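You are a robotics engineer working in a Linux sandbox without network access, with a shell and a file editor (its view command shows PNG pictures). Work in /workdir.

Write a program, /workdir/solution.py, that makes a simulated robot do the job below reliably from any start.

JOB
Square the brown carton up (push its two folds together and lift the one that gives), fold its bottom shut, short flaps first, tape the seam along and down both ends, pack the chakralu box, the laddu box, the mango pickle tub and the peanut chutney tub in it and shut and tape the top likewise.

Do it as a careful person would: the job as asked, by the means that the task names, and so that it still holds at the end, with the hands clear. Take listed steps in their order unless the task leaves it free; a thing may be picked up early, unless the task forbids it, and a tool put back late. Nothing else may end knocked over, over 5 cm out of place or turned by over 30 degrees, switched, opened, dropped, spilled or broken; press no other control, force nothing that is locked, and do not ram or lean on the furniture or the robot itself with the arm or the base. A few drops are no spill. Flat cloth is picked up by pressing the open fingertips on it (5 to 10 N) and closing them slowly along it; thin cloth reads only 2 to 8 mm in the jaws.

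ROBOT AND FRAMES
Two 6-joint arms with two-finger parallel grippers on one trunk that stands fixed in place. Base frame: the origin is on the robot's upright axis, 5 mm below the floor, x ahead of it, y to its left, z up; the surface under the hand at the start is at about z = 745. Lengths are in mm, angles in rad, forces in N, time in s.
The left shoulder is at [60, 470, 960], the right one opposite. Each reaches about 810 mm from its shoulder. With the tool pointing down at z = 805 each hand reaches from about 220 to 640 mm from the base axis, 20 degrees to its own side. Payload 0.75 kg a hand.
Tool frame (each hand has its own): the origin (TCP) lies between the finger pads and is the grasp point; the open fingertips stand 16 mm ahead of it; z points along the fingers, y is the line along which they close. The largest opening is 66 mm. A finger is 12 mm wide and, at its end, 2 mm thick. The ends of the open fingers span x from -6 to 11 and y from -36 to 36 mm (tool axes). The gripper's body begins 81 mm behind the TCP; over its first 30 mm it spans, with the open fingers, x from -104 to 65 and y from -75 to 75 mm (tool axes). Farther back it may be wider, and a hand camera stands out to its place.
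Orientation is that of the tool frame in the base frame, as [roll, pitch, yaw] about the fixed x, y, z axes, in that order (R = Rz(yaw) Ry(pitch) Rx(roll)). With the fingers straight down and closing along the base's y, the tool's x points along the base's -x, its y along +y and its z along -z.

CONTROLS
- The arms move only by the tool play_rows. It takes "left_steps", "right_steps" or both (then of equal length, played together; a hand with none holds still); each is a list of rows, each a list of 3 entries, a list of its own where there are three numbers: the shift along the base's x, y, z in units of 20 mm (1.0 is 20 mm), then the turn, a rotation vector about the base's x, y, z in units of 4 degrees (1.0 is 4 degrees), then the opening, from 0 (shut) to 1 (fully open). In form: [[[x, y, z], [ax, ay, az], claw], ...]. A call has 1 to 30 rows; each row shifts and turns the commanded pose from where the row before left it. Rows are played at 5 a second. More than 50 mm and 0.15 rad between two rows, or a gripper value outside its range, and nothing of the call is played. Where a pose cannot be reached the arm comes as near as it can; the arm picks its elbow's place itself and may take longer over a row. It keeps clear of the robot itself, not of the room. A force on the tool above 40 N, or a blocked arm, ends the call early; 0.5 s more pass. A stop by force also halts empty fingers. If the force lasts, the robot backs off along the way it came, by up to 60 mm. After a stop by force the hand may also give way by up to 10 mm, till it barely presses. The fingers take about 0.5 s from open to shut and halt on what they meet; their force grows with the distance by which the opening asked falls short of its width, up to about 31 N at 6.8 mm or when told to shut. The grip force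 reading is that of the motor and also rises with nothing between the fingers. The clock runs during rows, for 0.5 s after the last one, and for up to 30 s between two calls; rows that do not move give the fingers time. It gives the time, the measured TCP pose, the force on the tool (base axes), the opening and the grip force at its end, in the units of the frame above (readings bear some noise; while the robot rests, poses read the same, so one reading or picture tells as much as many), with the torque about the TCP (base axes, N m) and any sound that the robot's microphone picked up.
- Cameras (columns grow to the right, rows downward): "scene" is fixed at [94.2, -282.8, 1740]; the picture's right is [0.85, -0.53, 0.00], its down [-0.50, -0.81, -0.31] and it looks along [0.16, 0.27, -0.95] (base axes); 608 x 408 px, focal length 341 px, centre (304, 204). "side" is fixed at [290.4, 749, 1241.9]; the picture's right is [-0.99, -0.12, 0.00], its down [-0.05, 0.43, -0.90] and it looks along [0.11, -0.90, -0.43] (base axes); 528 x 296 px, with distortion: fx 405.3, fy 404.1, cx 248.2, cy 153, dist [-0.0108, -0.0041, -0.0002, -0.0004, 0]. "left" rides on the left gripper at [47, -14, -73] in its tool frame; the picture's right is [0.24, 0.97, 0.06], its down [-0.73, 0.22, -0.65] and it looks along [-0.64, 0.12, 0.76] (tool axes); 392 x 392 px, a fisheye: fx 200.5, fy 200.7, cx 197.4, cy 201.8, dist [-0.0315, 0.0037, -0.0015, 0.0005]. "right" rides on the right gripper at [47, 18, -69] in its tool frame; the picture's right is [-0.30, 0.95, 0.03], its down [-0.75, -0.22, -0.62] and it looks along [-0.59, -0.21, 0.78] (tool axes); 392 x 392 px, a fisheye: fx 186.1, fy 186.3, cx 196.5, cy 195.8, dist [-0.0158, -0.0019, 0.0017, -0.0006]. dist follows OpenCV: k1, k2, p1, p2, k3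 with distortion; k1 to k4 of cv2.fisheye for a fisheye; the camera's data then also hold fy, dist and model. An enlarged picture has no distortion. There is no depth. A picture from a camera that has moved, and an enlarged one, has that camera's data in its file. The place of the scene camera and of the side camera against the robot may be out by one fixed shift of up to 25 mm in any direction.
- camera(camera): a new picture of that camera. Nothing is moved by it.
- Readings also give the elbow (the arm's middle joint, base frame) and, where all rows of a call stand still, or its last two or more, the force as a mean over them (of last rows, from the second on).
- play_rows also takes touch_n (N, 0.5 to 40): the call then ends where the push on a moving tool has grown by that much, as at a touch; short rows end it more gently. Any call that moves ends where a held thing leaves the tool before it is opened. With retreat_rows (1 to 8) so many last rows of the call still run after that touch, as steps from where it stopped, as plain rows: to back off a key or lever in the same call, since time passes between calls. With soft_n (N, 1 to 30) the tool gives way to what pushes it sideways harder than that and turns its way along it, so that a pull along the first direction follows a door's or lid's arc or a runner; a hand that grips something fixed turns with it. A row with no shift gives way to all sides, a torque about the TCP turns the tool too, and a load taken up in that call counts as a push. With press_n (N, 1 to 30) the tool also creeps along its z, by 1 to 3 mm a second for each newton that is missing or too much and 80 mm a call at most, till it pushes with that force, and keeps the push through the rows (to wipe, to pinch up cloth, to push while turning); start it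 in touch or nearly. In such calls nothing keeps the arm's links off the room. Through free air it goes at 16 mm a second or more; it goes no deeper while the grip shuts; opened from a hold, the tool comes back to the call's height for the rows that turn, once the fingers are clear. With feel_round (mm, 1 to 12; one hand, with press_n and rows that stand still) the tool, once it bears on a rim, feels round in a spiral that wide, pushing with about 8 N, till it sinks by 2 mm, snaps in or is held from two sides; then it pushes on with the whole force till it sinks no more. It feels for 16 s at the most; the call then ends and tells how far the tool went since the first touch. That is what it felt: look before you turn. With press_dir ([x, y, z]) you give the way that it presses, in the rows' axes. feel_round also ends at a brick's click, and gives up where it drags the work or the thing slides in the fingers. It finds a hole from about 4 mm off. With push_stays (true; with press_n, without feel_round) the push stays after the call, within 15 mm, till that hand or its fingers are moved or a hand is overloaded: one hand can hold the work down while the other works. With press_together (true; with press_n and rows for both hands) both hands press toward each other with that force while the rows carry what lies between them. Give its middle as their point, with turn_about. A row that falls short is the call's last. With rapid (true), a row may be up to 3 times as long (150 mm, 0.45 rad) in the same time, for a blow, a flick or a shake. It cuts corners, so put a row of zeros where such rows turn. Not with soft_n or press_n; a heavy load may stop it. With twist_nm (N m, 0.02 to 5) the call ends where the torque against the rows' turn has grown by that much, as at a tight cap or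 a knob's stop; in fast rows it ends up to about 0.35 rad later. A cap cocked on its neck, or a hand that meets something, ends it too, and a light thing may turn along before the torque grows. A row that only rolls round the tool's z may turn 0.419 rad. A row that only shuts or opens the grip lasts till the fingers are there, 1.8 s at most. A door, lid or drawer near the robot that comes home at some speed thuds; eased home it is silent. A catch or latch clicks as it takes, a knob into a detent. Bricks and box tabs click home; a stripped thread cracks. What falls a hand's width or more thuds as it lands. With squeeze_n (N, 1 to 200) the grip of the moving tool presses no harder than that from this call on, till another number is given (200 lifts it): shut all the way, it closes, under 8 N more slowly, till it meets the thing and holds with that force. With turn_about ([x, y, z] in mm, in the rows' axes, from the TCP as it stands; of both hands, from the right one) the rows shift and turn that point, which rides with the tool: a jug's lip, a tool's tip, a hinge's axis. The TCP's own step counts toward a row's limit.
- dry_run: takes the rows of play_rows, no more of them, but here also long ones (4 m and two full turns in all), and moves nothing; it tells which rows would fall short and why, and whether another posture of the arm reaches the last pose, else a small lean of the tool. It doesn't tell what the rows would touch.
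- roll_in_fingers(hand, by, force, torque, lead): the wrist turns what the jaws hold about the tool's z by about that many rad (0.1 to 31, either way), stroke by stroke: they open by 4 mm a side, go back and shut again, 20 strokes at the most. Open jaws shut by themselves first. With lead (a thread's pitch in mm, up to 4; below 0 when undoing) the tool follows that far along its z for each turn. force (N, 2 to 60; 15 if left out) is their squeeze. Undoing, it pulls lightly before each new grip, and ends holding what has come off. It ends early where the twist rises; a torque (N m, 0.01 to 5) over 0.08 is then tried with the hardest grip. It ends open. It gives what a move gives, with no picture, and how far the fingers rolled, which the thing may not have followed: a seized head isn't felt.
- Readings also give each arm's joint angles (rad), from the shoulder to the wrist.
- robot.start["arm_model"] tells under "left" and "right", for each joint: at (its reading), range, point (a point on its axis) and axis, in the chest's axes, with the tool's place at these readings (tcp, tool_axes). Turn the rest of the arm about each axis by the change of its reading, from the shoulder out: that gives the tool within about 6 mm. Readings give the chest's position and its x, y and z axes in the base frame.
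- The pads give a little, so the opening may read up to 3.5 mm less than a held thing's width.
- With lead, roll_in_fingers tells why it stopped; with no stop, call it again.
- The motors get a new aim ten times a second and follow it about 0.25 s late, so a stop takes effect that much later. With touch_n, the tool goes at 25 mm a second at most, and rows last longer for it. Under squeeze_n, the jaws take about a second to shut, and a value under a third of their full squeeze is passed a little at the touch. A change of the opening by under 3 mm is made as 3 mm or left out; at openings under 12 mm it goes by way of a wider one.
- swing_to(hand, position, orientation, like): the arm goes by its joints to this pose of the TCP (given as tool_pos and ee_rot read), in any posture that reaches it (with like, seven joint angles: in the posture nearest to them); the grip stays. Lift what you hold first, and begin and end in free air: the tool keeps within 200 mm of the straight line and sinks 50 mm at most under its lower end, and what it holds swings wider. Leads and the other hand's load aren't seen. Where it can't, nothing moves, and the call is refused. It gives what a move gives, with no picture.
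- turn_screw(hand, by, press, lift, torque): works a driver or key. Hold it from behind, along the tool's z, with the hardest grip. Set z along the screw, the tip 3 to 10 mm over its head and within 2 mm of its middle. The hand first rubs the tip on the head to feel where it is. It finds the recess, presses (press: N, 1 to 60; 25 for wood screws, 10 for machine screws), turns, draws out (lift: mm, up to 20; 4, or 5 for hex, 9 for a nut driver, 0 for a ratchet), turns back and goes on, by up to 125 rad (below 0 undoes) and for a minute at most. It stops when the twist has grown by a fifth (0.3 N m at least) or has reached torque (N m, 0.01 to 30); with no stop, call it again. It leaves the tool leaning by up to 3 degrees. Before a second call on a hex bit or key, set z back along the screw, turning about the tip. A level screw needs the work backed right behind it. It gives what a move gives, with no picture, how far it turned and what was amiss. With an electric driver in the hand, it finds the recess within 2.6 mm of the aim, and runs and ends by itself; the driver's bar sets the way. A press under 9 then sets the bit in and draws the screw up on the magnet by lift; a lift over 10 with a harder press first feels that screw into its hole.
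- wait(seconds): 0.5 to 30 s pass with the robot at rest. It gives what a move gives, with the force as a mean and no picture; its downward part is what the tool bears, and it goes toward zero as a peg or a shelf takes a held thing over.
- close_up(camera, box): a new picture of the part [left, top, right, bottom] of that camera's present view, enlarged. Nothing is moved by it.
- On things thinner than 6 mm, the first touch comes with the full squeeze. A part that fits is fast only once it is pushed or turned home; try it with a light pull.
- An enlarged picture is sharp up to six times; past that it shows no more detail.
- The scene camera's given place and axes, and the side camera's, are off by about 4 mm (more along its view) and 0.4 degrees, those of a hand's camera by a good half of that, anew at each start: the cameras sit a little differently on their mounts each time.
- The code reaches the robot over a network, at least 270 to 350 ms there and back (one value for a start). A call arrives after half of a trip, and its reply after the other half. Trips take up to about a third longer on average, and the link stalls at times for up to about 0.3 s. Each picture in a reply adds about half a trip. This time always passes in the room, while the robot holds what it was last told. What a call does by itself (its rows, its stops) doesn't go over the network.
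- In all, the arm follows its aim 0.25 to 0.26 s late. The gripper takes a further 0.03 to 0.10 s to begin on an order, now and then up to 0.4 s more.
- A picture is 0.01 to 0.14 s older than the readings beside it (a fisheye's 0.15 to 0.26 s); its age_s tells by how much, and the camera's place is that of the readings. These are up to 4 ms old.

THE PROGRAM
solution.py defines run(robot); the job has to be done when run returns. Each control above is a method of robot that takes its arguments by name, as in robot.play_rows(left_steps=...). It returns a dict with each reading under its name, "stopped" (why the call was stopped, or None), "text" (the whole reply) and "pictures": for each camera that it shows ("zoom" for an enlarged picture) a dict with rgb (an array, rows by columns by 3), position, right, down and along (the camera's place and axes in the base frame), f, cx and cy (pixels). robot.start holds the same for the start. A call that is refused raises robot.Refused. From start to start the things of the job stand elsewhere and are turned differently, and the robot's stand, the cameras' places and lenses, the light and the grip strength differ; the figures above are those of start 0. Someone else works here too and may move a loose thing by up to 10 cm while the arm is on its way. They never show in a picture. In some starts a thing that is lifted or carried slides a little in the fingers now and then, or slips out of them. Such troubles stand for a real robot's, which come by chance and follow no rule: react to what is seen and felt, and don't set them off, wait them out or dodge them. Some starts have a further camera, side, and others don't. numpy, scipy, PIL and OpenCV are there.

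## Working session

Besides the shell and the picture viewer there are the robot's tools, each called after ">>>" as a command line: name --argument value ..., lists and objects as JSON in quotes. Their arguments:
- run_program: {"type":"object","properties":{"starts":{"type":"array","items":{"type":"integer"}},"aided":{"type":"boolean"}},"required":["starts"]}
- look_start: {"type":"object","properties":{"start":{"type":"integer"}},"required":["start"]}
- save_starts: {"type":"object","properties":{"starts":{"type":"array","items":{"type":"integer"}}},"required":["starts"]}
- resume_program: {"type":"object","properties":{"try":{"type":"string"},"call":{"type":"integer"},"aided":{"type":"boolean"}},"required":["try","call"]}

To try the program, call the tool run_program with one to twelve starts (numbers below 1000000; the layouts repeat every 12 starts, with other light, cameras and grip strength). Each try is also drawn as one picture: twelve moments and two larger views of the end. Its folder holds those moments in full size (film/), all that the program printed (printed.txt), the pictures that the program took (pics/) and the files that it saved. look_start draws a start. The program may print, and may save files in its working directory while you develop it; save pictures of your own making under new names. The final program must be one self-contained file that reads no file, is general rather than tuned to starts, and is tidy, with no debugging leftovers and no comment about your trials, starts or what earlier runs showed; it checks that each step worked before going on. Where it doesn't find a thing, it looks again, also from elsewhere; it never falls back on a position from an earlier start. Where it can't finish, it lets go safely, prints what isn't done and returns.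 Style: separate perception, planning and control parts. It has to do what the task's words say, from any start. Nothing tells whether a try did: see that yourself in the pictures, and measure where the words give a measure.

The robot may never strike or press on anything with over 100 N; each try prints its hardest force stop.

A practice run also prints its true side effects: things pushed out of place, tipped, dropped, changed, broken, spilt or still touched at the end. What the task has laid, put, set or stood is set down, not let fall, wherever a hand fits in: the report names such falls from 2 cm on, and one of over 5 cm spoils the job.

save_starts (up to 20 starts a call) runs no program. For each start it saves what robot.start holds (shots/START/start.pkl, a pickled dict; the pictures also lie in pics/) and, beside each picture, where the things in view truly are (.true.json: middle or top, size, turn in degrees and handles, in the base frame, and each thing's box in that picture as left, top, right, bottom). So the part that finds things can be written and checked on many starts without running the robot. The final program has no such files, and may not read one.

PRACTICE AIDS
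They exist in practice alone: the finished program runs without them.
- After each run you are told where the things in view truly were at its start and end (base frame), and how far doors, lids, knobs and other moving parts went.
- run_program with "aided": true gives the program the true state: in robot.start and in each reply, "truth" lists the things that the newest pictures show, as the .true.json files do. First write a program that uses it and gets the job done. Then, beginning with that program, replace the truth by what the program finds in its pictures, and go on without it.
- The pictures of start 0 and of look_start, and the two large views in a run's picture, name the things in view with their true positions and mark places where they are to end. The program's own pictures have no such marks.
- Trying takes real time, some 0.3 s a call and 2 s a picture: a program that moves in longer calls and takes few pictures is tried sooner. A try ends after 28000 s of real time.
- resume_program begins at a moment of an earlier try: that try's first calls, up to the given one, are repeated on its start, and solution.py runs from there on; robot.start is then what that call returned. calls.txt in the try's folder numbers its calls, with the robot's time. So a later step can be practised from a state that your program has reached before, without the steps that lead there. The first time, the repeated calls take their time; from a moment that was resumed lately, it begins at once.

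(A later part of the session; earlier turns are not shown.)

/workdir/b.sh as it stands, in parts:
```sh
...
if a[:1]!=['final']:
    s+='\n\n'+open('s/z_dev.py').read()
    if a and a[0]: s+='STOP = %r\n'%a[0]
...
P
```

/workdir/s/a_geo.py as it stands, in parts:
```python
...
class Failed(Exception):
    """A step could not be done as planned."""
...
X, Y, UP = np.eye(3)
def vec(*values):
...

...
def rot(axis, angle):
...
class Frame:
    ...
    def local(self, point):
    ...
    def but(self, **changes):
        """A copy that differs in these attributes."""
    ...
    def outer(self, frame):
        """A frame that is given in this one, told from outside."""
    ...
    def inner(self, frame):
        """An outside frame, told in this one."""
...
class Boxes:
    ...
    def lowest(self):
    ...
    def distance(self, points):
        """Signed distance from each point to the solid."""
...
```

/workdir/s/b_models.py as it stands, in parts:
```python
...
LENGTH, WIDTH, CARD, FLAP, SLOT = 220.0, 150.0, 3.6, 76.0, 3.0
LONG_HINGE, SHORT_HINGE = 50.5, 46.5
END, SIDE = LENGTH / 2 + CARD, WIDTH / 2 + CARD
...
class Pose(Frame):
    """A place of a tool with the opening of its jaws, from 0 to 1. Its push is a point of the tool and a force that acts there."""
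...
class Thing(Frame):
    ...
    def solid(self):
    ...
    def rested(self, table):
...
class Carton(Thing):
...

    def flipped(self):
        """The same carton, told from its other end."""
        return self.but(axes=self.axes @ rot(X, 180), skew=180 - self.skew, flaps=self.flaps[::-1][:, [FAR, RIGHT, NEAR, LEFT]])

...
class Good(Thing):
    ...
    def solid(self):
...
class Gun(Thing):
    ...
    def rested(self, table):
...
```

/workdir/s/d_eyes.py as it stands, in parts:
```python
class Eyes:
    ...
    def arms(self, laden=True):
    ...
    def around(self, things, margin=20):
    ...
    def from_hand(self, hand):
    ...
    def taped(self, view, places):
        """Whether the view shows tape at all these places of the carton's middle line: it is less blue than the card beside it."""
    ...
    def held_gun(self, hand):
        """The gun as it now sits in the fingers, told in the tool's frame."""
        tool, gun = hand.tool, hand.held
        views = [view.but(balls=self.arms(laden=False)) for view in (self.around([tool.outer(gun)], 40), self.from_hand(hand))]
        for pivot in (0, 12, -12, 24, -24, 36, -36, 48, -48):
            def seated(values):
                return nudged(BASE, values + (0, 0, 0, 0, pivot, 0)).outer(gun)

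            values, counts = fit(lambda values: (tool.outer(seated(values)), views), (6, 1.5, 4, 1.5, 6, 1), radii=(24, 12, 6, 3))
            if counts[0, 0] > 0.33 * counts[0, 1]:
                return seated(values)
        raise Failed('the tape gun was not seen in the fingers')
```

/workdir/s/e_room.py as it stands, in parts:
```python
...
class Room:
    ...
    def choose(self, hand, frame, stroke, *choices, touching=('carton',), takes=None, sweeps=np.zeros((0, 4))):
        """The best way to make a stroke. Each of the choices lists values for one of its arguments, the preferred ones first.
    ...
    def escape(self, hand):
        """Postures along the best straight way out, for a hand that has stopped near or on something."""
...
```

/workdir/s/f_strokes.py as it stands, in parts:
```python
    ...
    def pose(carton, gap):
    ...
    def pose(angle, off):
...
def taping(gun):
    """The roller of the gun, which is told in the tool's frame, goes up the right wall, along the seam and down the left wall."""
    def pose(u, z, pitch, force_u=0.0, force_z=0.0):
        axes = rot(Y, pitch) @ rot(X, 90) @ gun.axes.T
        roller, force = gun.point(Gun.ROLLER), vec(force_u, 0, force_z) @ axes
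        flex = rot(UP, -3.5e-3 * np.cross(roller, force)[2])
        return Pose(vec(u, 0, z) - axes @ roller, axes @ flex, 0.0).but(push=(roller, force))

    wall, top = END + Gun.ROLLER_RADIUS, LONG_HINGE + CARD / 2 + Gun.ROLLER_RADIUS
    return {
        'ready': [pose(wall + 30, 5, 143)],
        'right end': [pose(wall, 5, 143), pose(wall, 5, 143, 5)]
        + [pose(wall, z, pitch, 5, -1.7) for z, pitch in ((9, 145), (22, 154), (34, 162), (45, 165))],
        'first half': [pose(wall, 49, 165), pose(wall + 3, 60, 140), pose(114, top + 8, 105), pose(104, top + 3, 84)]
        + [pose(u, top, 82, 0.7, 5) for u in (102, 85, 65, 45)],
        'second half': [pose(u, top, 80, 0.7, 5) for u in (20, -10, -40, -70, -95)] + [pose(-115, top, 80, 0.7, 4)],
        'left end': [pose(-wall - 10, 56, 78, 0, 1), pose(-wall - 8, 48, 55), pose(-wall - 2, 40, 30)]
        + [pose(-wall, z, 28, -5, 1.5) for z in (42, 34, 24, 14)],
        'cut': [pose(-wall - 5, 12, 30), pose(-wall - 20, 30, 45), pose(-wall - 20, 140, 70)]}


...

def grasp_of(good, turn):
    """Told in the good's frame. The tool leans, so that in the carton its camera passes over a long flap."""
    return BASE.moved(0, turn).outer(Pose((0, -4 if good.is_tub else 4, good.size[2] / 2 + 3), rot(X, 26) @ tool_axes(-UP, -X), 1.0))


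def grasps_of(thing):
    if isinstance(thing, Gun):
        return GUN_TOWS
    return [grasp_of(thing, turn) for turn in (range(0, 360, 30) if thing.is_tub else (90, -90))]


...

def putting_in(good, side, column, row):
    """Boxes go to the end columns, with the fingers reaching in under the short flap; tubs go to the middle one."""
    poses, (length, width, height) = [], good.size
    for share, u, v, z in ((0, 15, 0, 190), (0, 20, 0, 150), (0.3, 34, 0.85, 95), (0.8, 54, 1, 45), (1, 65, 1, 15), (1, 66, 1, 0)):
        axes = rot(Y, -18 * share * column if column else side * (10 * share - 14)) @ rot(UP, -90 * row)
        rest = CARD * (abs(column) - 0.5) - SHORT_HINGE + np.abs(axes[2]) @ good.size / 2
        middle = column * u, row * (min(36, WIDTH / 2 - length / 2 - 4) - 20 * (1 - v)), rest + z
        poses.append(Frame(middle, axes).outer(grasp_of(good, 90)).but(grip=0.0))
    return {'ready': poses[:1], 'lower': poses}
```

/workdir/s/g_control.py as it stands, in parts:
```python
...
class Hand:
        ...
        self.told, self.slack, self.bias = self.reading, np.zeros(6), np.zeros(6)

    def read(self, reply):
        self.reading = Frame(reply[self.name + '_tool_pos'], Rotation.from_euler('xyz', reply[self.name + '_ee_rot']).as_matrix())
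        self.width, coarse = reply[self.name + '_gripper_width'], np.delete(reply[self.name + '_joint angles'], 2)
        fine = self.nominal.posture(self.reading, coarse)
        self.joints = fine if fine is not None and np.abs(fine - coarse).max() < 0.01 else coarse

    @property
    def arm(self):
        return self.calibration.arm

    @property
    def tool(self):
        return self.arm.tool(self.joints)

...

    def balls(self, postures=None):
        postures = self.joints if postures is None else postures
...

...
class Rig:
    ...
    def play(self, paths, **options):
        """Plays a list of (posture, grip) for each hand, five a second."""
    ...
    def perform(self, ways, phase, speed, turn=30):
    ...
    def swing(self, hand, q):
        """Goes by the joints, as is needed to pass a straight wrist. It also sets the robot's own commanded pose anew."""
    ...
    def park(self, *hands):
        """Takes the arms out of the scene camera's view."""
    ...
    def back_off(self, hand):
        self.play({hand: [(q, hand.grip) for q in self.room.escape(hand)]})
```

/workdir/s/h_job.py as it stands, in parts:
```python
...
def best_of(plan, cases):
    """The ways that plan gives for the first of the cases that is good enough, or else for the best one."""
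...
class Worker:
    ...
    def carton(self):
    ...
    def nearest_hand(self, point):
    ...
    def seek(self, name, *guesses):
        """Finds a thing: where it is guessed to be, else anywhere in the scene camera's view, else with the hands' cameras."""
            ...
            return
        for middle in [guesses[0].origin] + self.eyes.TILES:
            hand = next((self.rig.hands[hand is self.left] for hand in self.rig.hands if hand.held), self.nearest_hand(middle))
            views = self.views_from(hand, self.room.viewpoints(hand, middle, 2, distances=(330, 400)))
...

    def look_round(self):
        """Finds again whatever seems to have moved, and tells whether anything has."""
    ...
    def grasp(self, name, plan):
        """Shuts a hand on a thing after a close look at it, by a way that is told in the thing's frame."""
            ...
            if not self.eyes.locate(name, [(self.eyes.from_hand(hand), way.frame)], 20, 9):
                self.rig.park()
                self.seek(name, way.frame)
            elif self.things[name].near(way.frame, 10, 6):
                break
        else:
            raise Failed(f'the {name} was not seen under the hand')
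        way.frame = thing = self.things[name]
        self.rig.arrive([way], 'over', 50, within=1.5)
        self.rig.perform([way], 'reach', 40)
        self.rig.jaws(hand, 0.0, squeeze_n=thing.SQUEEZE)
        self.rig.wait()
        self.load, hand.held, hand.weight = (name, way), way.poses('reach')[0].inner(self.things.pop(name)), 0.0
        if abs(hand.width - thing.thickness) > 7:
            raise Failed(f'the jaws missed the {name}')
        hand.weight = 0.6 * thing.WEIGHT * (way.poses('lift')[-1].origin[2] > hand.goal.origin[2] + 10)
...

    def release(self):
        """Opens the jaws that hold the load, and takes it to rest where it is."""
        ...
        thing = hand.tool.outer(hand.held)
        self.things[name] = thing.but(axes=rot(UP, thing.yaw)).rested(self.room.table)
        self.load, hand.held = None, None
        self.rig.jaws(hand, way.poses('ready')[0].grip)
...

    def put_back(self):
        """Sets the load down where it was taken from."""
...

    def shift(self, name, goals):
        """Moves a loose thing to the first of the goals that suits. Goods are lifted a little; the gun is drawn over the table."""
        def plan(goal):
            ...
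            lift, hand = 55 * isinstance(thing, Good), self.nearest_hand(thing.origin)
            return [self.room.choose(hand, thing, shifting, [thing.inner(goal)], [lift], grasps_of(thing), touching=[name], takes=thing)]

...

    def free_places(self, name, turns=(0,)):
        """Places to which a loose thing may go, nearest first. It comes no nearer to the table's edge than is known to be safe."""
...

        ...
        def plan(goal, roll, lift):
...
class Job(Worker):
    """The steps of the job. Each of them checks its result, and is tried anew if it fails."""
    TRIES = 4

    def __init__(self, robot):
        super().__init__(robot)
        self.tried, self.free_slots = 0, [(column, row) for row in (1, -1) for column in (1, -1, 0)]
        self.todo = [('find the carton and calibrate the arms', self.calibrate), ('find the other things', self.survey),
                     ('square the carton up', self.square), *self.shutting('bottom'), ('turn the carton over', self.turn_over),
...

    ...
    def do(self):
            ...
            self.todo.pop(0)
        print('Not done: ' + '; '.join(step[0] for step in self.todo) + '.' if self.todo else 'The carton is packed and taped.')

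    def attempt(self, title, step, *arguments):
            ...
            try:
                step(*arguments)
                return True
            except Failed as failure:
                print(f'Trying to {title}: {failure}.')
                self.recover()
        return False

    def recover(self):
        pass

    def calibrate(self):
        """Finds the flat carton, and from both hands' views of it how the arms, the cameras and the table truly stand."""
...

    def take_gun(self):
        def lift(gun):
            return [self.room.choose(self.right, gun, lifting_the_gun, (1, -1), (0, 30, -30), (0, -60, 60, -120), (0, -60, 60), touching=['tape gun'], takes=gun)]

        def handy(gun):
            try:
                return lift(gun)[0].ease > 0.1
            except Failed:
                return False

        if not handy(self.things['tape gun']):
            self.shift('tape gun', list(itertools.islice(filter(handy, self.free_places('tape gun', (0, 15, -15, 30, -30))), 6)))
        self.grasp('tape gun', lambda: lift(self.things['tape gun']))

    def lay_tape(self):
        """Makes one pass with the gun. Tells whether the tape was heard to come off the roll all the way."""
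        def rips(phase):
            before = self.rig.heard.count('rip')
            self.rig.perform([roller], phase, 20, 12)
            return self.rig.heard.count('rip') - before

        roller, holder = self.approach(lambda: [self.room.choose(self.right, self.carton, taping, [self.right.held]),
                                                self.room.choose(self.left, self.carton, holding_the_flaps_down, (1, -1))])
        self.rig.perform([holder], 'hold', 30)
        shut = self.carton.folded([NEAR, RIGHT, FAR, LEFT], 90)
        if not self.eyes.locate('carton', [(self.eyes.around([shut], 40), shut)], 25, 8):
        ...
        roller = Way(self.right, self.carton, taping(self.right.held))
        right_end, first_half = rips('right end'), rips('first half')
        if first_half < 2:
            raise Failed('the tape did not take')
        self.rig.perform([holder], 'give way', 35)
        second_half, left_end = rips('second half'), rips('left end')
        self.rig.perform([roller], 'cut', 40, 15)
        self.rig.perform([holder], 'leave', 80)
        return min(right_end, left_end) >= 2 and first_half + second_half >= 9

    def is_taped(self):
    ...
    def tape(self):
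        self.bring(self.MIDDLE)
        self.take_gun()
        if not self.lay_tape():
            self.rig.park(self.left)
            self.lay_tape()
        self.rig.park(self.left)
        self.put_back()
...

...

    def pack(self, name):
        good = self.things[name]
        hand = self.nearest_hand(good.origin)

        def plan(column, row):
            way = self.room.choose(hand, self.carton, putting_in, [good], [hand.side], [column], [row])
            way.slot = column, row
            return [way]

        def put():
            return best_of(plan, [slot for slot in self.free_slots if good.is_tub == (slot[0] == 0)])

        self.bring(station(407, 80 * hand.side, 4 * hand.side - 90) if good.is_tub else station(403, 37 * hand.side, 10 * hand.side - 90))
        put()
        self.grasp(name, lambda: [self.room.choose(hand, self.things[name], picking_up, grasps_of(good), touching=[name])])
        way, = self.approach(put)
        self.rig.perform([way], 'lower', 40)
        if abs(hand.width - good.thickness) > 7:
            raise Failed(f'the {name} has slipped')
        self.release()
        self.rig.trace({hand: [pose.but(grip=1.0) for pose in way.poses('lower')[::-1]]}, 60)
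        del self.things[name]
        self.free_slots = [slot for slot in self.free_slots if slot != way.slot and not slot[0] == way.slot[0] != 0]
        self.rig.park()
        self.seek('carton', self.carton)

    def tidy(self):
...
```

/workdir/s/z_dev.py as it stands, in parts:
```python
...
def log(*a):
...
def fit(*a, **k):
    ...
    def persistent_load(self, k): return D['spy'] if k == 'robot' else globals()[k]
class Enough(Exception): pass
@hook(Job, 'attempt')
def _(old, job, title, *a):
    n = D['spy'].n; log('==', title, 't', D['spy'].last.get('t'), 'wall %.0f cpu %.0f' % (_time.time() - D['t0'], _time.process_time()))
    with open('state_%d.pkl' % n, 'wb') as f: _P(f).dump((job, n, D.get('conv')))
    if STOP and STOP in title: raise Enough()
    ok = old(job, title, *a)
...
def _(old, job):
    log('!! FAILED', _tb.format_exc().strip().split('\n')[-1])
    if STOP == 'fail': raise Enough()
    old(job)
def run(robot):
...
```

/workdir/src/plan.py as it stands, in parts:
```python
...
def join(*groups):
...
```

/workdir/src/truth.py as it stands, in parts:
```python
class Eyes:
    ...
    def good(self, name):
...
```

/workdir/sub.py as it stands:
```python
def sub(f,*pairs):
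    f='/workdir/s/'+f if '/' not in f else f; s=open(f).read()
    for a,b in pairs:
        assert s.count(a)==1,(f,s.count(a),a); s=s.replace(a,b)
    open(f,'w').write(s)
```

```bash
cd /workdir; python3 - <<'E'
from sub import sub
sub('d_eyes.py',
("""        views = [view.but(balls=self.arms(laden=False)) for view in (self.around([tool.outer(gun)], 40), self.from_hand(hand))]
""","""        view = self.around([tool.outer(gun)], 40).but(balls=self.arms(laden=False))
"""),
("""            values, counts = fit(lambda values: (tool.outer(seated(values)), views), (6, 1.5, 4, 1.5, 6, 1), radii=(24, 12, 6, 3))
            if counts[0, 0] > 0.33 * counts[0, 1]:
""","""            values, ((found, sought),) = fit(lambda values: (tool.outer(seated(values)), [view]), (1.5, 1, 1.5, 0.2, 8, 0.5), (24, 12, 6, 3))
            if found > 0.33 * sought:
"""))
sub('f_strokes.py',
("pose(-wall, z, 28, -5, 1.5)","pose(-wall, z, 28, -7, 2)"),
('''def grasp_of(good, turn):''','''def grasp_of(good, turn, lean=26):'''),
("Pose((0, -4 if good.is_tub else 4, good.size[2] / 2 + 3), rot(X, 26)","Pose((0, -4 if good.is_tub else 4, good.size[2] / 2 + 3), rot(X, lean)"),
('''def grasps_of(thing):''','''def grasps_of(thing, leans=(26,)):'''),
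("return [grasp_of(thing, turn) for turn in","return [grasp_of(thing, turn, lean) for lean in leans for turn in"))
sub('h_job.py',
("[lift], grasps_of(thing), touching","[lift], grasps_of(thing, (0, 26, -20)), touching"),
('''    def free_places(self''','''    def take(self, name, plan):
        """Grasps a thing by the way that plan gives for it. If it lies awkwardly for that, it is shifted first."""
        def handy(thing):
            try:
                return plan(thing)[0].ease > 0.1
            except Failed:
                return False

        if not handy(self.things[name]):
            self.shift(name, list(itertools.islice(filter(handy, self.free_places(name, (0, 15, -15, 30, -30))), 6)))
        self.grasp(name, lambda: plan(self.things[name]))

    def free_places(self'''),
('''    def take_gun(self):
        def lift(gun):
            return [self.room.choose(self.right, gun, lifting_the_gun, (1, -1), (0, 30, -30), (0, -60, 60, -120), (0, -60, 60), touching=['tape gun'], takes=gun)]

        def handy(gun):
            try:
                return lift(gun)[0].ease > 0.1
            except Failed:
                return False

        if not handy(self.things['tape gun']):
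            self.shift('tape gun', list(itertools.islice(filter(handy, self.free_places('tape gun', (0, 15, -15, 30, -30))), 6)))
        self.grasp('tape gun', lambda: lift(self.things['tape gun']))

''',''),
('''        """Makes one pass with the gun. Tells whether the tape was heard to come off the roll all the way."""
        def rips(phase):
            before = self.rig.heard.count('rip')
            self.rig.perform([roller], phase, 20, 12)
            return self.rig.heard.count('rip') - before

''','''        """Makes one pass with the gun, while the other hand holds the flaps down."""
        rig = self.rig
'''),
('''        self.rig.perform([holder], 'hold', 30)
''','''        rig.perform([holder], 'hold', 30)
'''),
('''        right_end, first_half = rips('right end'), rips('first half')
        if first_half < 2:
            raise Failed('the tape did not take')
        self.rig.perform([holder], 'give way', 35)
        second_half, left_end = rips('second half'), rips('left end')
        self.rig.perform([roller], 'cut', 40, 15)
        self.rig.perform([holder], 'leave', 80)
        return min(right_end, left_end) >= 2 and first_half + second_half >= 9
''','''        rig.perform([roller], 'right end', 20, 12)
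        rig.heard = ''
        rig.perform([roller], 'first half', 20, 12)
        if rig.heard.count('rip') < 2:
            raise Failed('no tape was heard to come off the roll')
        rig.perform([holder], 'give way', 35)
        rig.perform([roller], 'second half', 20, 12)
        rig.perform([roller], 'left end', 20, 12)
        rig.perform([roller], 'cut', 40, 15)
        rig.perform([holder], 'leave', 80)
'''),
('''        self.take_gun()
        if not self.lay_tape():
            self.rig.park(self.left)
            self.lay_tape()
''','''        self.take('tape gun', lambda gun: [self.room.choose(self.right, gun, lifting_the_gun, (1, -1), (0, 30, -30), (0, -60, 60, -120), (0, -60, 60),
                                                            touching=['tape gun'], takes=gun)])
        self.lay_tape()
'''),
("self.grasp(name, lambda: [self.room.choose(hand, self.things[name], picking_up, grasps_of(good), touching=[name])])",
 "self.take(name, lambda thing: [self.room.choose(hand, thing, picking_up, grasps_of(thing), touching=[name])])"),
)
E
time python3 fk.py 2 3; ls runs/083_start11; grep -n "pack\|see carton\|lower" runs/083_start11/log.txt | cut -c1-200 | sed -n 1,40p
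```

```text
== layout 2
   shifted chakralu box [386. 256.] [446. 360.] 0 for square the carton up
   shifted tape gun [ 419. -451.] [ 479. -451.] 0 for square the carton up
   shifted tape gun [ 479. -451.] [ 479. -451.] -30 for tape the bottom
   tape the bottom ['over', 'reach'] r {'table': 5} ease 0.11 [412. -54.] -56 0 0s
   tape the top ['over', 'reach'] r {'table': 5} ease 0.11 [412. -54.] -56 0 0s
   shifted tape gun [ 479. -451.] [ 419. -451.] 30 for put the tape gun back
    calls 546 robot time 1824 cpu 24
== layout 3
   shifted laddu box [ 302. -395.] [ 302. -515.] 0 for square the carton up
   square the carton up ['over', 'reach'] r {'stand': 5} ease 0.24 [ 376. -158.] -111 90 0s
   shifted mango pickle tub [ 227. -347.] [ 357. -422.] 0 for square the carton up
   shifted tape gun [ 537. -444.] [ 537. -444.] -15 for tape the bottom
   tape the bottom ['over', 'reach'] r {'table': 5} ease 0.28 [412. -54.] -56 0 0s
   shifted chakralu box [324. 263.] [369. 341.] 0 for pack the chakralu box
   shifted chakralu box [369. 341.] [369. 341.] 15 for pack the chakralu box
   pack the peanut chutney tub ['over', 'reach'] l {'carton': 4} ease 0.12 [407.  80.] -86 0 0s
   tape the top ['over', 'reach'] r {'table': 5} ease 0.28 [412. -54.] -56 0 0s
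   shifted tape gun [ 537. -444.] [ 537. -444.] 15 for put the tape gun back
    calls 606 robot time 1970 cpu 13
calls.pkl
calls.txt
film
film.png
log.txt
pics
printed.txt
solution.py
state_369.pkl
state_404.pkl
state_440.pkl
state_461.pkl
state_497.pkl
state_517.pkl
state_552.pkl
state_575.pkl
state_600.pkl
state_704.pkl
6:#380   see carton [430.  -27.5 820.9] -70.7 roll 90 skew 90 | err [ 5.3 -0.2  0.7] 0.1 roll 90 tip 0 skew 90 [[-1, 0, 1, 0], [90, 90, 90, 90]] [165, 178] r40
11:#397   see carton [420.7 -30.1 794.6] -70.7 roll 0 skew 91 | err [ 3.8 -0.1  0.5] -0.9 roll 0 tip -0 skew 90 [[-1, 0, 1, 0], [90, 90, 90, 90]] [147, 180] r40
12:#404 == pack the chakralu box t 1152.7 wall 71 cpu 2
17:#414   see carton [404.3  36.8 794.6] -79.9 roll 0 skew 90 | err [5.7 0.3 0.5] 0.1 roll 0 tip -0 skew 90 [[1, 0, -1, 0], [90, 90, 90, 90]] [140, 179] r40
23:#432  at ['lower'] l  0.25
24:#434      lower l [1.1 3.  6. ] F17 w54 | c [399.  36. 794.] -80 0 tip 0 sk 90 [1, 0, 1, -1]
25:#440   see carton [403.5  35.4 794.6] -80.5 roll 0 skew 91 [145, 179] r40
26:#440 == pack the laddu box t 1245.4 wall 137 cpu 3
32:#453  at ['lower'] l  0.35
33:#455      lower l [3.1 3.4 6.8] F9 w52 | c [399.  36. 794.] -80 0 tip -0 sk 90 [1, -1, 1, -1]
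34:#461   see carton [404.7  36.7 794.6] -79.9 roll 0 skew 90 [141, 179] r40
35:#461 == pack the mango pickle tub t 1302.3 wall 181 cpu 3
40:#471   see carton [414.2 -77.3 794.6] -93.3 roll 0 skew 90 | err [5.8 1.  0.5] 0.1 roll 0 tip -0 skew 90 [[1, 0, -1, -1], [90, 90, 90, 90]] [147, 180] r40
46:#490  at ['lower'] r  0.35
47:#492      lower r [-0.9 -1.   5.5] F12 w53 | c [408. -78. 794.] -93 0 tip -0 sk 90 [1, 0, 1, -1]
48:#497   see carton [414.2 -77.3 794.6] -93.3 roll 0 skew 90 [145, 180] r40
49:#497 == pack the peanut chutney tub t 1399.2 wall 249 cpu 4
55:#509  at ['lower'] r  0.19
56:#511      lower r [-1.6 -0.5  4.7] F6 w53 | c [408. -78. 794.] -94 0 tip -0 sk 90 [1, -1, 0, -1]
57:#517   see carton [414.1 -77.3 794.6] -93.3 roll 0 skew 90 [159, 180] r40
63:#526   see carton [412.3 -55.8 794.6] -56.3 roll 0 skew 91 | err [5.2 0.8 0.5] 0.2 roll 0 tip -0 skew 90 [[-1, 0, 0, -1], [90, 90, 90, 90]] [174, 188] r40
67:#551   see carton [413.7 -57.6 794.6] -56.0 roll 0 skew 90 [174, 187] r40
71:#559      lower r [0.1 0.2 0.2] F5 w59 | c [408. -58. 794.] -56 0 tip -0 sk 90 [1, 80, 0, 79]
76:#574   see carton [413.5 -57.7 794.6] -55.9 roll 0 skew 90 [167, 168] r40
82:#599   see carton [412.4 -58.7 794.6] -54.9 roll 0 skew 90 [158, 162] r40
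92:#623   see carton [412.3 -58.7 794.6] -54.9 roll 0 skew 91 | err [5.3 0.5 0.4] 0.3 roll 0 tip 0 skew 90 [[90, 90, 90, 90], [90, 90, 90, 90]] [133, 145] r25
111:#654   see carton [412.3 -58.7 794.6] -54.9 roll 0 skew 91 | err [5.5 0.3 0.4] 0.3 roll 0 tip 0 skew 90 [[90, 90, 90, 90], [90, 90, 90, 90]] [133, 145] r25
130:#691   see carton [412.4 -58.7 794.6] -55.0 roll 0 skew 90 [160, 160] r40
real	0m37.416s
user	0m37.496s
sys	0m0.052s
```

```bash
cd /workdir; python3 - <<'E'
from sub import sub
sub('b_models.py',
('''    def flipped(self):''','''    def encloses(self, thing):
        return isinstance(thing, Good) and not self.roll and (np.abs(self.local(thing.origin)[:2]) < (END, SIDE)).all()

    def flipped(self):'''))
sub('f_strokes.py',
('''def putting_in(good, side, column, row):
    """Boxes go to the end columns, with the fingers reaching in under the short flap; tubs go to the middle one."""
    poses, (length, width, height) = [], good.size
    for share, u, v, z in ((0, 15, 0, 190), (0, 20, 0, 150), (0.3, 34, 0.85, 95), (0.8, 54, 1, 45), (1, 65, 1, 15), (1, 66, 1, 0)):
''','''def slot_for(good, column, row):
    return vec(66 * column, row * min(36, WIDTH / 2 - good.size[0] / 2 - 4), good.size[2] / 2 - SHORT_HINGE)


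def free_slots(good, packed):
    """The places in the carton, as (column, row), where none of the packed goods lies. Boxes belong at the ends, tubs between them."""
    slots = [(column, row) for row in (1, -1) for column in (1, -1, 0)
             if all(other.solid().distance(slot_for(good, column, row)) > 0.3 * good.size[0] for other in packed)]
    return [slot for slot in slots if good.is_tub == (slot[0] == 0)] or slots


def putting_in(good, side, column, row):
    """To get to an end column, the fingers reach in under the short flap."""
    poses = []
    for share, u, v, z in ((0, 51, 20, 190), (0, 46, 20, 150), (0.3, 32, 3, 95), (0.8, 12, 0, 45), (1, 1, 0, 15), (1, 0, 0, 0)):
'''),
('''        middle = column * u, row * (min(36, WIDTH / 2 - length / 2 - 4) - 20 * (1 - v)), rest + z
''','''        middle = *(slot_for(good, column, row)[:2] - (column * u, row * v)), rest + z
'''))
sub('g_control.py',
('''    def balls(self, postures=None):''','''    @property
    def has_lost_hold(self):
        return abs(self.width - self.held.thickness) > 7

    def balls(self, postures=None):'''),
('''        self.play({hand: [(q, hand.grip) for q in self.room.escape(hand)]})
''','''        self.play({hand: [(q, hand.grip) for q in self.room.escape(hand)]})
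        self.swing(hand, hand.aim)
'''))
sub('h_job.py',
('''        for middle in [guesses[0].origin] + self.eyes.TILES:
''','''        if 'carton' in self.things and self.carton.encloses(guesses[0]) and self.things.get(name) is guesses[0]:
            return  # it was let go in the carton, whose walls hide it
        for middle in [guesses[0].origin] + self.eyes.TILES:
'''),
('''        if abs(hand.width - thing.thickness) > 7:
''','''        if hand.has_lost_hold:
'''),
('''        self.things[name] = thing.but(axes=rot(UP, thing.yaw)).rested(self.room.table)
''','''        self.things[name] = thing.but(axes=rot(UP, thing.yaw)).rested(self.room.table + 2 * CARD * self.carton.encloses(thing))
'''),
('''    def shift(self, name, goals):''','''    def withdraw(self):
        """After a failure: frees the hands, puts back what they hold, and parks them."""
        for hand in self.rig.hands:
            thing = hand.held and hand.tool.outer(hand.held)
            if thing and (hand.has_lost_hold or thing.axes[2, 2] > 0.9 and thing.solid().lowest() < self.room.table + 12):
                self.release()
        for hand in self.rig.hands:
            self.rig.back_off(hand)
        self.rig.park(*(hand for hand in self.rig.hands if not hand.held))
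        if self.load:
            self.put_back()

    def shift(self, name, goals):'''),
('''        self.tried, self.free_slots = 0, [(column, row) for row in (1, -1) for column in (1, -1, 0)]
''','''        self.tried, self.packed = 0, []
'''),
('''        print('Not done: ' + '; '.join(step[0] for step in self.todo) + '.' if self.todo else 'The carton is packed and taped.')
''','''        if self.todo:
            self.attempt('let go', self.withdraw)
        print('Not done: ' + '; '.join(step[0] for step in self.todo) + '.' if self.todo else 'The carton is packed and taped.')
'''),
('''            try:
                step(*arguments)
''','''            try:
                if self.tried:
                    self.recover()
                step(*arguments)
'''),
('''                print(f'Trying to {title}: {failure}.')
                self.recover()
''','''                print(f'Trying to {title}: {failure}.')
'''),
('''    def recover(self):
        pass
''','''    def recover(self):
        self.withdraw()
        self.look_round()
'''),
("    TRIES = 4","    TRIES = 5"),
('''    def pack(self, name):
        good = self.things[name]
        hand = self.nearest_hand(good.origin)

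        def plan(column, row):
            way = self.room.choose(hand, self.carton, putting_in, [good], [hand.side], [column], [row])
            way.slot = column, row
            return [way]

        def put():
            return best_of(plan, [slot for slot in self.free_slots if good.is_tub == (slot[0] == 0)])
''','''    def put_in(self, name):
        good = self.things[name]
        hand = self.nearest_hand(good.origin)

        def put():
            return best_of(lambda column, row: [self.room.choose(hand, self.carton, putting_in, [good], [hand.side], [column], [row])],
                           free_slots(good, self.packed))
'''),
('''        if abs(hand.width - good.thickness) > 7:
            raise Failed(f'the {name} has slipped')
''',''),
('''        del self.things[name]
        self.free_slots = [slot for slot in self.free_slots if slot != way.slot and not slot[0] == way.slot[0] != 0]
        self.rig.park()
        self.seek('carton', self.carton)
''','''        self.rig.park()
        self.seek('carton', self.carton)
        self.seek(name, self.things[name])

    def pack(self, name):
        if not self.carton.encloses(self.things[name]):
            self.put_in(name)
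        if not self.carton.encloses(self.things[name]):
            raise Failed(f'the {name} lies outside the carton')
        self.packed.append(self.carton.inner(self.things.pop(name)))
'''))
sub('z_dev.py',
('''    log('!! FAILED', _tb.format_exc().strip().split('\\n')[-1])
''',''),
('''class Enough(Exception): pass
''','''class Enough(Exception): pass
_print = print
def print(*a, **k):
    _print(*a, **k)
    if not k: log('!!', *a)
'''))
E
python3 fk.py 7 11; ./b.sh ''; grep -n "def moved_things" -A3 s/d_eyes.py
```

```text
== layout 7
   shifted chakralu box [352. 273.] [397. 351.] 0 for square the carton up
   tape the bottom ['over', 'reach'] r {'table': 5} ease 0.28 [412. -54.] -56 0 0s
   tape the top ['over', 'reach'] r {'table': 5} ease 0.28 [412. -54.] -56 0 0s
    calls 531 robot time 1836 cpu 10
== layout 11
   shifted mango pickle tub [ 531. -264.] [ 591. -264.] 0 for square the carton up
   shifted tape gun [ 482. -432.] [ 482. -432.] -15 for tape the bottom
   tape the bottom ['over', 'reach'] r {'table': 5} ease 0.25 [412. -54.] -56 0 0s
   tape the top ['over', 'reach'] r {'table': 5} ease 0.25 [412. -54.] -56 0 0s
   shifted tape gun [ 482. -432.] [ 482. -432.] 15 for put the tape gun back
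    calls 542 robot time 1796 cpu 12
1881 lines
64:    def moved_things(self):
65-        """The names of the things that no longer seem to be where they were."""
66-        view, names = self.around([thing for thing in self.room.things.values() if not isinstance(thing, Leaflet)]), []
67-        for name, thing in self.room.things.items():
```

```bash
cd /workdir; python3 - <<'E'
from sub import sub
sub('h_job.py',('''        self.withdraw()
        self.look_round()
''','''        self.withdraw()
        if self.gun_home:
            self.look_round()
'''))
E
./b.sh ''; for d in runs/07[2-4]*; do echo $d $(stat -c %y $d/solution.py | cut -c12-19) $(stat -c %y $d/log.txt | cut -c12-19) $(ls $d/pics | wc -l) $(tail -1 $d/calls.txt | cut -c1-60) $(tail -1 $d/log.txt | cut -c1-60); done
```

```text
1882 lines
runs/072_start11 16:07:12 16:11:43 30 469 1250.7 s close_up == mark done call 469
runs/073_start0 16:20:25 16:22:43 92 129 262.7 s close_up choose right (0,) gap 20 ease 0.35 [ -7. 11. 121. 5.
runs/073_start1 16:20:50 16:21:59 54 63 125.1 s camera choose left (-90,) gap 19 ease 0.35 [ 38. 9. 129. -39. 27
runs/073_start10 16:20:50 16:20:51 20 8 14.8 s close_up
runs/073_start11 16:20:48 16:23:01 90 130 251.8 s close_up red tape gun the right hand cannot reach [ 425. -447. 843.]
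runs/073_start2 16:20:49 16:22:59 92 127 248.7 s close_up choose right (0,) gap 16 ease 0.35 [ -2. 16. 114. -10. 52.
runs/073_start3 16:20:25 16:22:42 92 135 266.7 s close_up choose right (0,) gap 11 ease 0.35 [ -1. 32. 88. -6. 66.
runs/073_start4 16:20:24 16:22:33 92 126 250.1 s close_up choose right (0,) gap 13 ease 0.35 [ 13. 30. 90. 6.
runs/073_start5 16:20:24 16:21:29 54 63 118.2 s camera choose left (-90,) gap 21 ease 0.35 [ 25. 31. 91. -27. 42
runs/073_start6 16:20:36 16:22:56 92 130 270.6 s close_up choose right (0,) gap 19 ease 0.35 [ 15. 37. 78. -5. 73.
runs/073_start7 16:20:35 16:22:55 92 131 270.8 s close_up choose right (0,) gap 13 ease 0.35 [ -2. 11. 123. -6. 53.
runs/073_start8 16:20:37 16:20:37 20 8 13.9 s close_up
runs/073_start9 16:20:36 16:22:54 92 137 266.1 s close_up choose right (0,) gap 10 ease 0.35 [ 13. 34. 84. 7.
runs/074_start11 17:01:24 17:05:28 106 157 328.0 s close_up #157 == end t 327.6 wall 243
```

>>> run_program --starts '[0,1,2,3,4,5,6,7,8,9,10,23]' --aided true

```text
start 0: the program ran to its end; ended at 459 s after 203 calls; force stops 5, the hardest at 51 N; side effects: none; picture: runs/085_start0/film.png
truly, at the start (base frame, mm): brown carton middle [362.0, -12.0, 747.0], turned -93.0 degrees; chakralu box middle [543.0, 200.0, 763.0], turned 178.0 degrees; brown carton inside top [317.0, -10.0, 824.0], turned -93.0 degrees; laddu box middle [318.0, 220.0, 762.0], turned -150.0 degrees; mango pickle tub middle [238.0, -368.0, 765.0], turned -81.0 degrees; peanut chutney tub middle [361.0, -332.0, 765.0], turned -88.0 degrees; brown carton left wall middle [363.0, 23.0, 753.0], turned to 2.0 degrees (shut 90.0, open 0.0); brown carton left bottom flap middle [279.0, 27.0, 753.0], turned to 0.0 degrees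 (shut 90.0, open 0.0); brown carton left top flap middle [448.0, 19.0, 753.0], turned to 0.0 degrees (shut 90.0, open 0.0); brown carton front bottom flap middle [273.0, -8.0, 747.0], turned to 0.0 degrees (shut 90.0, open 0.0); brown carton back top flap middle [443.0, -166.0, 756.0], turned to 0.0 degrees (shut 90.0, open 0.0); brown carton front top flap middle [451.0, -16.0, 747.0], turned to 0.0 degrees (shut 90.0, open 0.0); brown carton back wall middle [355.0, -162.0, 756.0], turned to 178.0 degrees (shut 90.0, open 0.0); red tape gun middle [429.0, -516.0, 774.0], turned -39.0 degrees; brown carton right bottom flap middle [268.0, -193.0, 749.0], turned to -0.0 degrees (shut 90.0, open 0.0); brown carton back bottom flap middle [266.0, -157.0, 756.0], turned to 0.0 degrees (shut 90.0, open 0.0)
truly, at the end (base frame, mm): brown carton middle [362.0, -12.0, 747.0], turned -93.0 degrees; chakralu box middle [543.0, 200.0, 763.0], turned 178.0 degrees; brown carton inside top [317.0, -10.0, 824.0], turned -93.0 degrees; laddu box middle [318.0, 220.0, 762.0], turned -150.0 degrees; mango pickle tub middle [238.0, -368.0, 765.0], turned -81.0 degrees; peanut chutney tub middle [416.0, -363.0, 765.0], turned -88.0 degrees; red tape gun middle [429.0, -516.0, 774.0], turned -39.0 degrees; brown carton right bottom flap middle [268.0, -193.0, 749.0], turned to -0.0 degrees (shut 90.0, open 0.0)
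truly, parts that move: brown carton left wall turns from 90 (shut) to 0 (open) degrees: 2 at the start, 2 to 2 on the way, 2 at the end; brown carton left bottom flap turns from 90 (shut) to 0 (open) degrees: 0 at the start, 0 to 0 on the way, 0 at the end; brown carton left top flap turns from 90 (shut) to 0 (open) degrees: 0 at the start, 0 to 0 on the way, 0 at the end; brown carton front bottom flap turns from 90 (shut) to 0 (open) degrees: 0 at the start, 0 to 0 on the way, 0 at the end; brown carton back top flap turns from 90 (shut) to 0 (open) degrees: 0 at the start, 0 to 0 on the way, 0 at the end; brown carton front top flap turns from 90 (shut) to 0 (open) degrees: 0 at the start, 0 to 0 on the way, 0 at the end; brown carton back wall turns from 90 (shut) to 0 (open) degrees: 178 at the start, 178 to 178 on the way, 178 at the end; brown carton right bottom flap turns from 90 (shut) to 0 (open) degrees: -0 at the start, -0 to -0 on the way, -0 at the end
Trying to square the carton up: stopped in row 15 (right hand): the force on the tool passed its limit at 48 N (the readings are from after the stop); the commanded pose is now the measured one.
Trying to square the carton up: stopped in row 15 (right hand): the force on the tool passed its limit at 48 N (the readings are from after the stop); the commanded pose is now the measured one.
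Trying to square the carton up: stopped in row 15 (right hand): the force on the tool passed its limit at 51 N (the readings are from after the stop); the commanded pose is now the measured one.
Trying to square the carton up: stopped in row 15 (right hand): the force on the tool passed its limit at 44 N (the readings are from after the stop); the commanded pose is now the measured one.
Trying to square the carton up: stopped in row 15 (right hand): the force on the tool passed its limit at 47 N (the readings are from after the stop); the commanded pose is now the measured one.
Not done: square the carton up; fold the bottom's short flaps; fold the bottom's far flap; fold the bottom's near flap; tape the bottom; turn the carton over; pack the chakralu box; pack the laddu box; pack the mango pickle tub; pack the peanut chutney tub; fold the top's short flaps; fold the top's far flap; fold the top's near flap; tape the top; put the tape gun back.

start 1: the program ran to its end; ended at 479 s after 205 calls; force stops 5, the hardest at 50 N; side effects: none; picture: runs/085_start1/film.png
truly, at the start (base frame, mm): brown carton middle [414.0, 67.0, 738.0], turned -104.0 degrees; chakralu box middle [590.0, 280.0, 756.0], turned -1.0 degrees; brown carton inside top [370.0, 77.0, 815.0], turned -104.0 degrees; laddu box middle [387.0, 285.0, 755.0], turned 2.0 degrees; mango pickle tub middle [445.0, -371.0, 756.0], turned -57.0 degrees; peanut chutney tub middle [375.0, -293.0, 756.0], turned -87.0 degrees; brown carton back wall middle [379.0, -79.0, 747.0], turned to 178.0 degrees (shut 90.0, open 0.0); brown carton back bottom flap middle [292.0, -58.0, 747.0], turned to 0.0 degrees (shut 90.0, open 0.0); brown carton back top flap middle [465.0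, -100.0, 747.0], turned to 0.0 degrees (shut 90.0, open 0.0); brown carton left bottom flap middle [339.0, 121.0, 744.0], turned to 0.0 degrees (shut 90.0, open 0.0); brown carton front bottom flap middle [327.0, 87.0, 738.0], turned to 0.0 degrees (shut 90.0, open 0.0); brown carton left wall middle [422.0, 101.0, 744.0], turned to 2.0 degrees (shut 90.0, open 0.0); brown carton front top flap middle [500.0, 46.0, 738.0], turned to 0.0 degrees (shut 90.0, open 0.0); brown carton left top flap middle [505.0, 81.0, 744.0], turned to 0.0 degrees (shut 90.0, open 0.0)
truly, at the end (base frame, mm): brown carton middle [414.0, 67.0, 738.0], turned -104.0 degrees; chakralu box middle [590.0, 280.0, 756.0], turned -1.0 degrees; brown carton inside top [370.0, 77.0, 815.0], turned -104.0 degrees; laddu box middle [432.0, 363.0, 755.0], turned 2.0 degrees; mango pickle tub middle [445.0, -371.0, 756.0], turned -57.0 degrees; peanut chutney tub middle [375.0, -293.0, 756.0], turned -87.0 degrees
truly, parts that move: brown carton back wall turns from 90 (shut) to 0 (open) degrees: 178 at the start, 178 to 178 on the way, 178 at the end; brown carton back bottom flap turns from 90 (shut) to 0 (open) degrees: 0 at the start, 0 to 0 on the way, 0 at the end; brown carton back top flap turns from 90 (shut) to 0 (open) degrees: 0 at the start, 0 to 0 on the way, 0 at the end; brown carton left bottom flap turns from 90 (shut) to 0 (open) degrees: 0 at the start, 0 to 0 on the way, 0 at the end; brown carton front bottom flap turns from 90 (shut) to 0 (open) degrees: 0 at the start, 0 to 0 on the way, 0 at the end; brown carton left wall turns from 90 (shut) to 0 (open) degrees: 2 at the start, 2 to 2 on the way, 2 at the end; brown carton front top flap turns from 90 (shut) to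 0 (open) degrees: 0 at the start, 0 to 0 on the way, 0 at the end; brown carton left top flap turns from 90 (shut) to 0 (open) degrees: 0 at the start, 0 to 0 on the way, 0 at the end
Trying to square the carton up: stopped in row 14 (right hand): the force on the tool passed its limit at 47 N (the readings are from after the stop); the commanded pose is now the measured one.
Trying to square the carton up: stopped in row 14 (right hand): the force on the tool passed its limit at 50 N (the readings are from after the stop); the commanded pose is now the measured one.
Trying to square the carton up: stopped in row 14 (right hand): the force on the tool passed its limit at 47 N (the readings are from after the stop); the commanded pose is now the measured one.
Trying to square the carton up: stopped in row 14 (right hand): the force on the tool passed its limit at 49 N (the readings are from after the stop); the commanded pose is now the measured one.
Trying to square the carton up: stopped in row 14 (right hand): the force on the tool passed its limit at 47 N (the readings are from after the stop); the commanded pose is now the measured one.
Not done: square the carton up; fold the bottom's short flaps; fold the bottom's far flap; fold the bottom's near flap; tape the bottom; turn the carton over; pack the chakralu box; pack the laddu box; pack the mango pickle tub; pack the peanut chutney tub; fold the top's short flaps; fold the top's far flap; fold the top's near flap; tape the top; put the tape gun back.

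start 2: the program ran to its end; ended at 520 s after 258 calls; force stops 0; side effects: none; picture: runs/085_start2/film.png
truly, at the start (base frame, mm): brown carton middle [437.0, 61.0, 743.0], turned -82.0 degrees; chakralu box middle [386.0, 256.0, 759.0], turned -31.0 degrees; brown carton inside top [393.0, 54.0, 819.0], turned -82.0 degrees; laddu box middle [482.0, 213.0, 758.0], turned 0.0 degrees; mango pickle tub middle [313.0, -324.0, 760.0], turned -91.0 degrees; peanut chutney tub middle [239.0, -401.0, 760.0], turned -112.0 degrees; brown carton left bottom flap middle [348.0, 83.0, 749.0], turned to 0.0 degrees (shut 90.0, open 0.0); brown carton front bottom flap middle [349.0, 48.0, 743.0], turned to 0.0 degrees (shut 90.0, open 0.0); brown carton left wall middle [432.0, 95.0, 749.0], turned to 2.0 degrees (shut 90.0, open 0.0); brown carton back bottom flap middle [371.0, -101.0, 752.0], turned to 0.0 degrees (shut 90.0, open 0.0); brown carton back wall middle [459.0, -88.0, 752.0], turned to 178.0 degrees (shut 90.0, open 0.0); brown carton left top flap middle [516.0, 108.0, 749.0], turned to 0.0 degrees (shut 90.0, open 0.0); brown carton front top flap middle [525.0, 73.0, 743.0], turned to 0.0 degrees (shut 90.0, open 0.0); brown carton back top flap middle [547.0, -75.0, 752.0], turned to 0.0 degrees (shut 90.0, open 0.0); red tape gun middle [419.0, -451.0, 770.0], turned 74.0 degrees
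truly, at the end (base frame, mm): brown carton middle [437.0, 61.0, 743.0], turned -82.0 degrees; chakralu box middle [449.0, 359.0, 759.0], turned -31.0 degrees; brown carton inside top [393.0, 54.0, 819.0], turned -82.0 degrees; laddu box middle [482.0, 213.0, 758.0], turned 0.0 degrees; mango pickle tub middle [313.0, -324.0, 760.0], turned -91.0 degrees; peanut chutney tub middle [239.0, -401.0, 760.0], turned -112.0 degrees; red tape gun middle [419.0, -451.0, 770.0], turned 74.0 degrees
truly, parts that move: brown carton left bottom flap turns from 90 (shut) to 0 (open) degrees: 0 at the start, 0 to 0 on the way, 0 at the end; brown carton front bottom flap turns from 90 (shut) to 0 (open) degrees: 0 at the start, 0 to 0 on the way, 0 at the end; brown carton left wall turns from 90 (shut) to 0 (open) degrees: 2 at the start, 2 to 2 on the way, 2 at the end; brown carton back bottom flap turns from 90 (shut) to 0 (open) degrees: 0 at the start, 0 to 0 on the way, 0 at the end; brown carton back wall turns from 90 (shut) to 0 (open) degrees: 178 at the start, 178 to 178 on the way, 178 at the end; brown carton left top flap turns from 90 (shut) to 0 (open) degrees: 0 at the start, 0 to 0 on the way, 0 at the end; brown carton front top flap turns from 90 (shut) to 0 (open) degrees: 0 at the start, 0 to 0 on the way, 0 at the end; brown carton back top flap turns from 90 (shut) to 0 (open) degrees: 0 at the start, 0 to 0 on the way, 0 at the end
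Trying to square the carton up: the tape gun was not seen under the hand.
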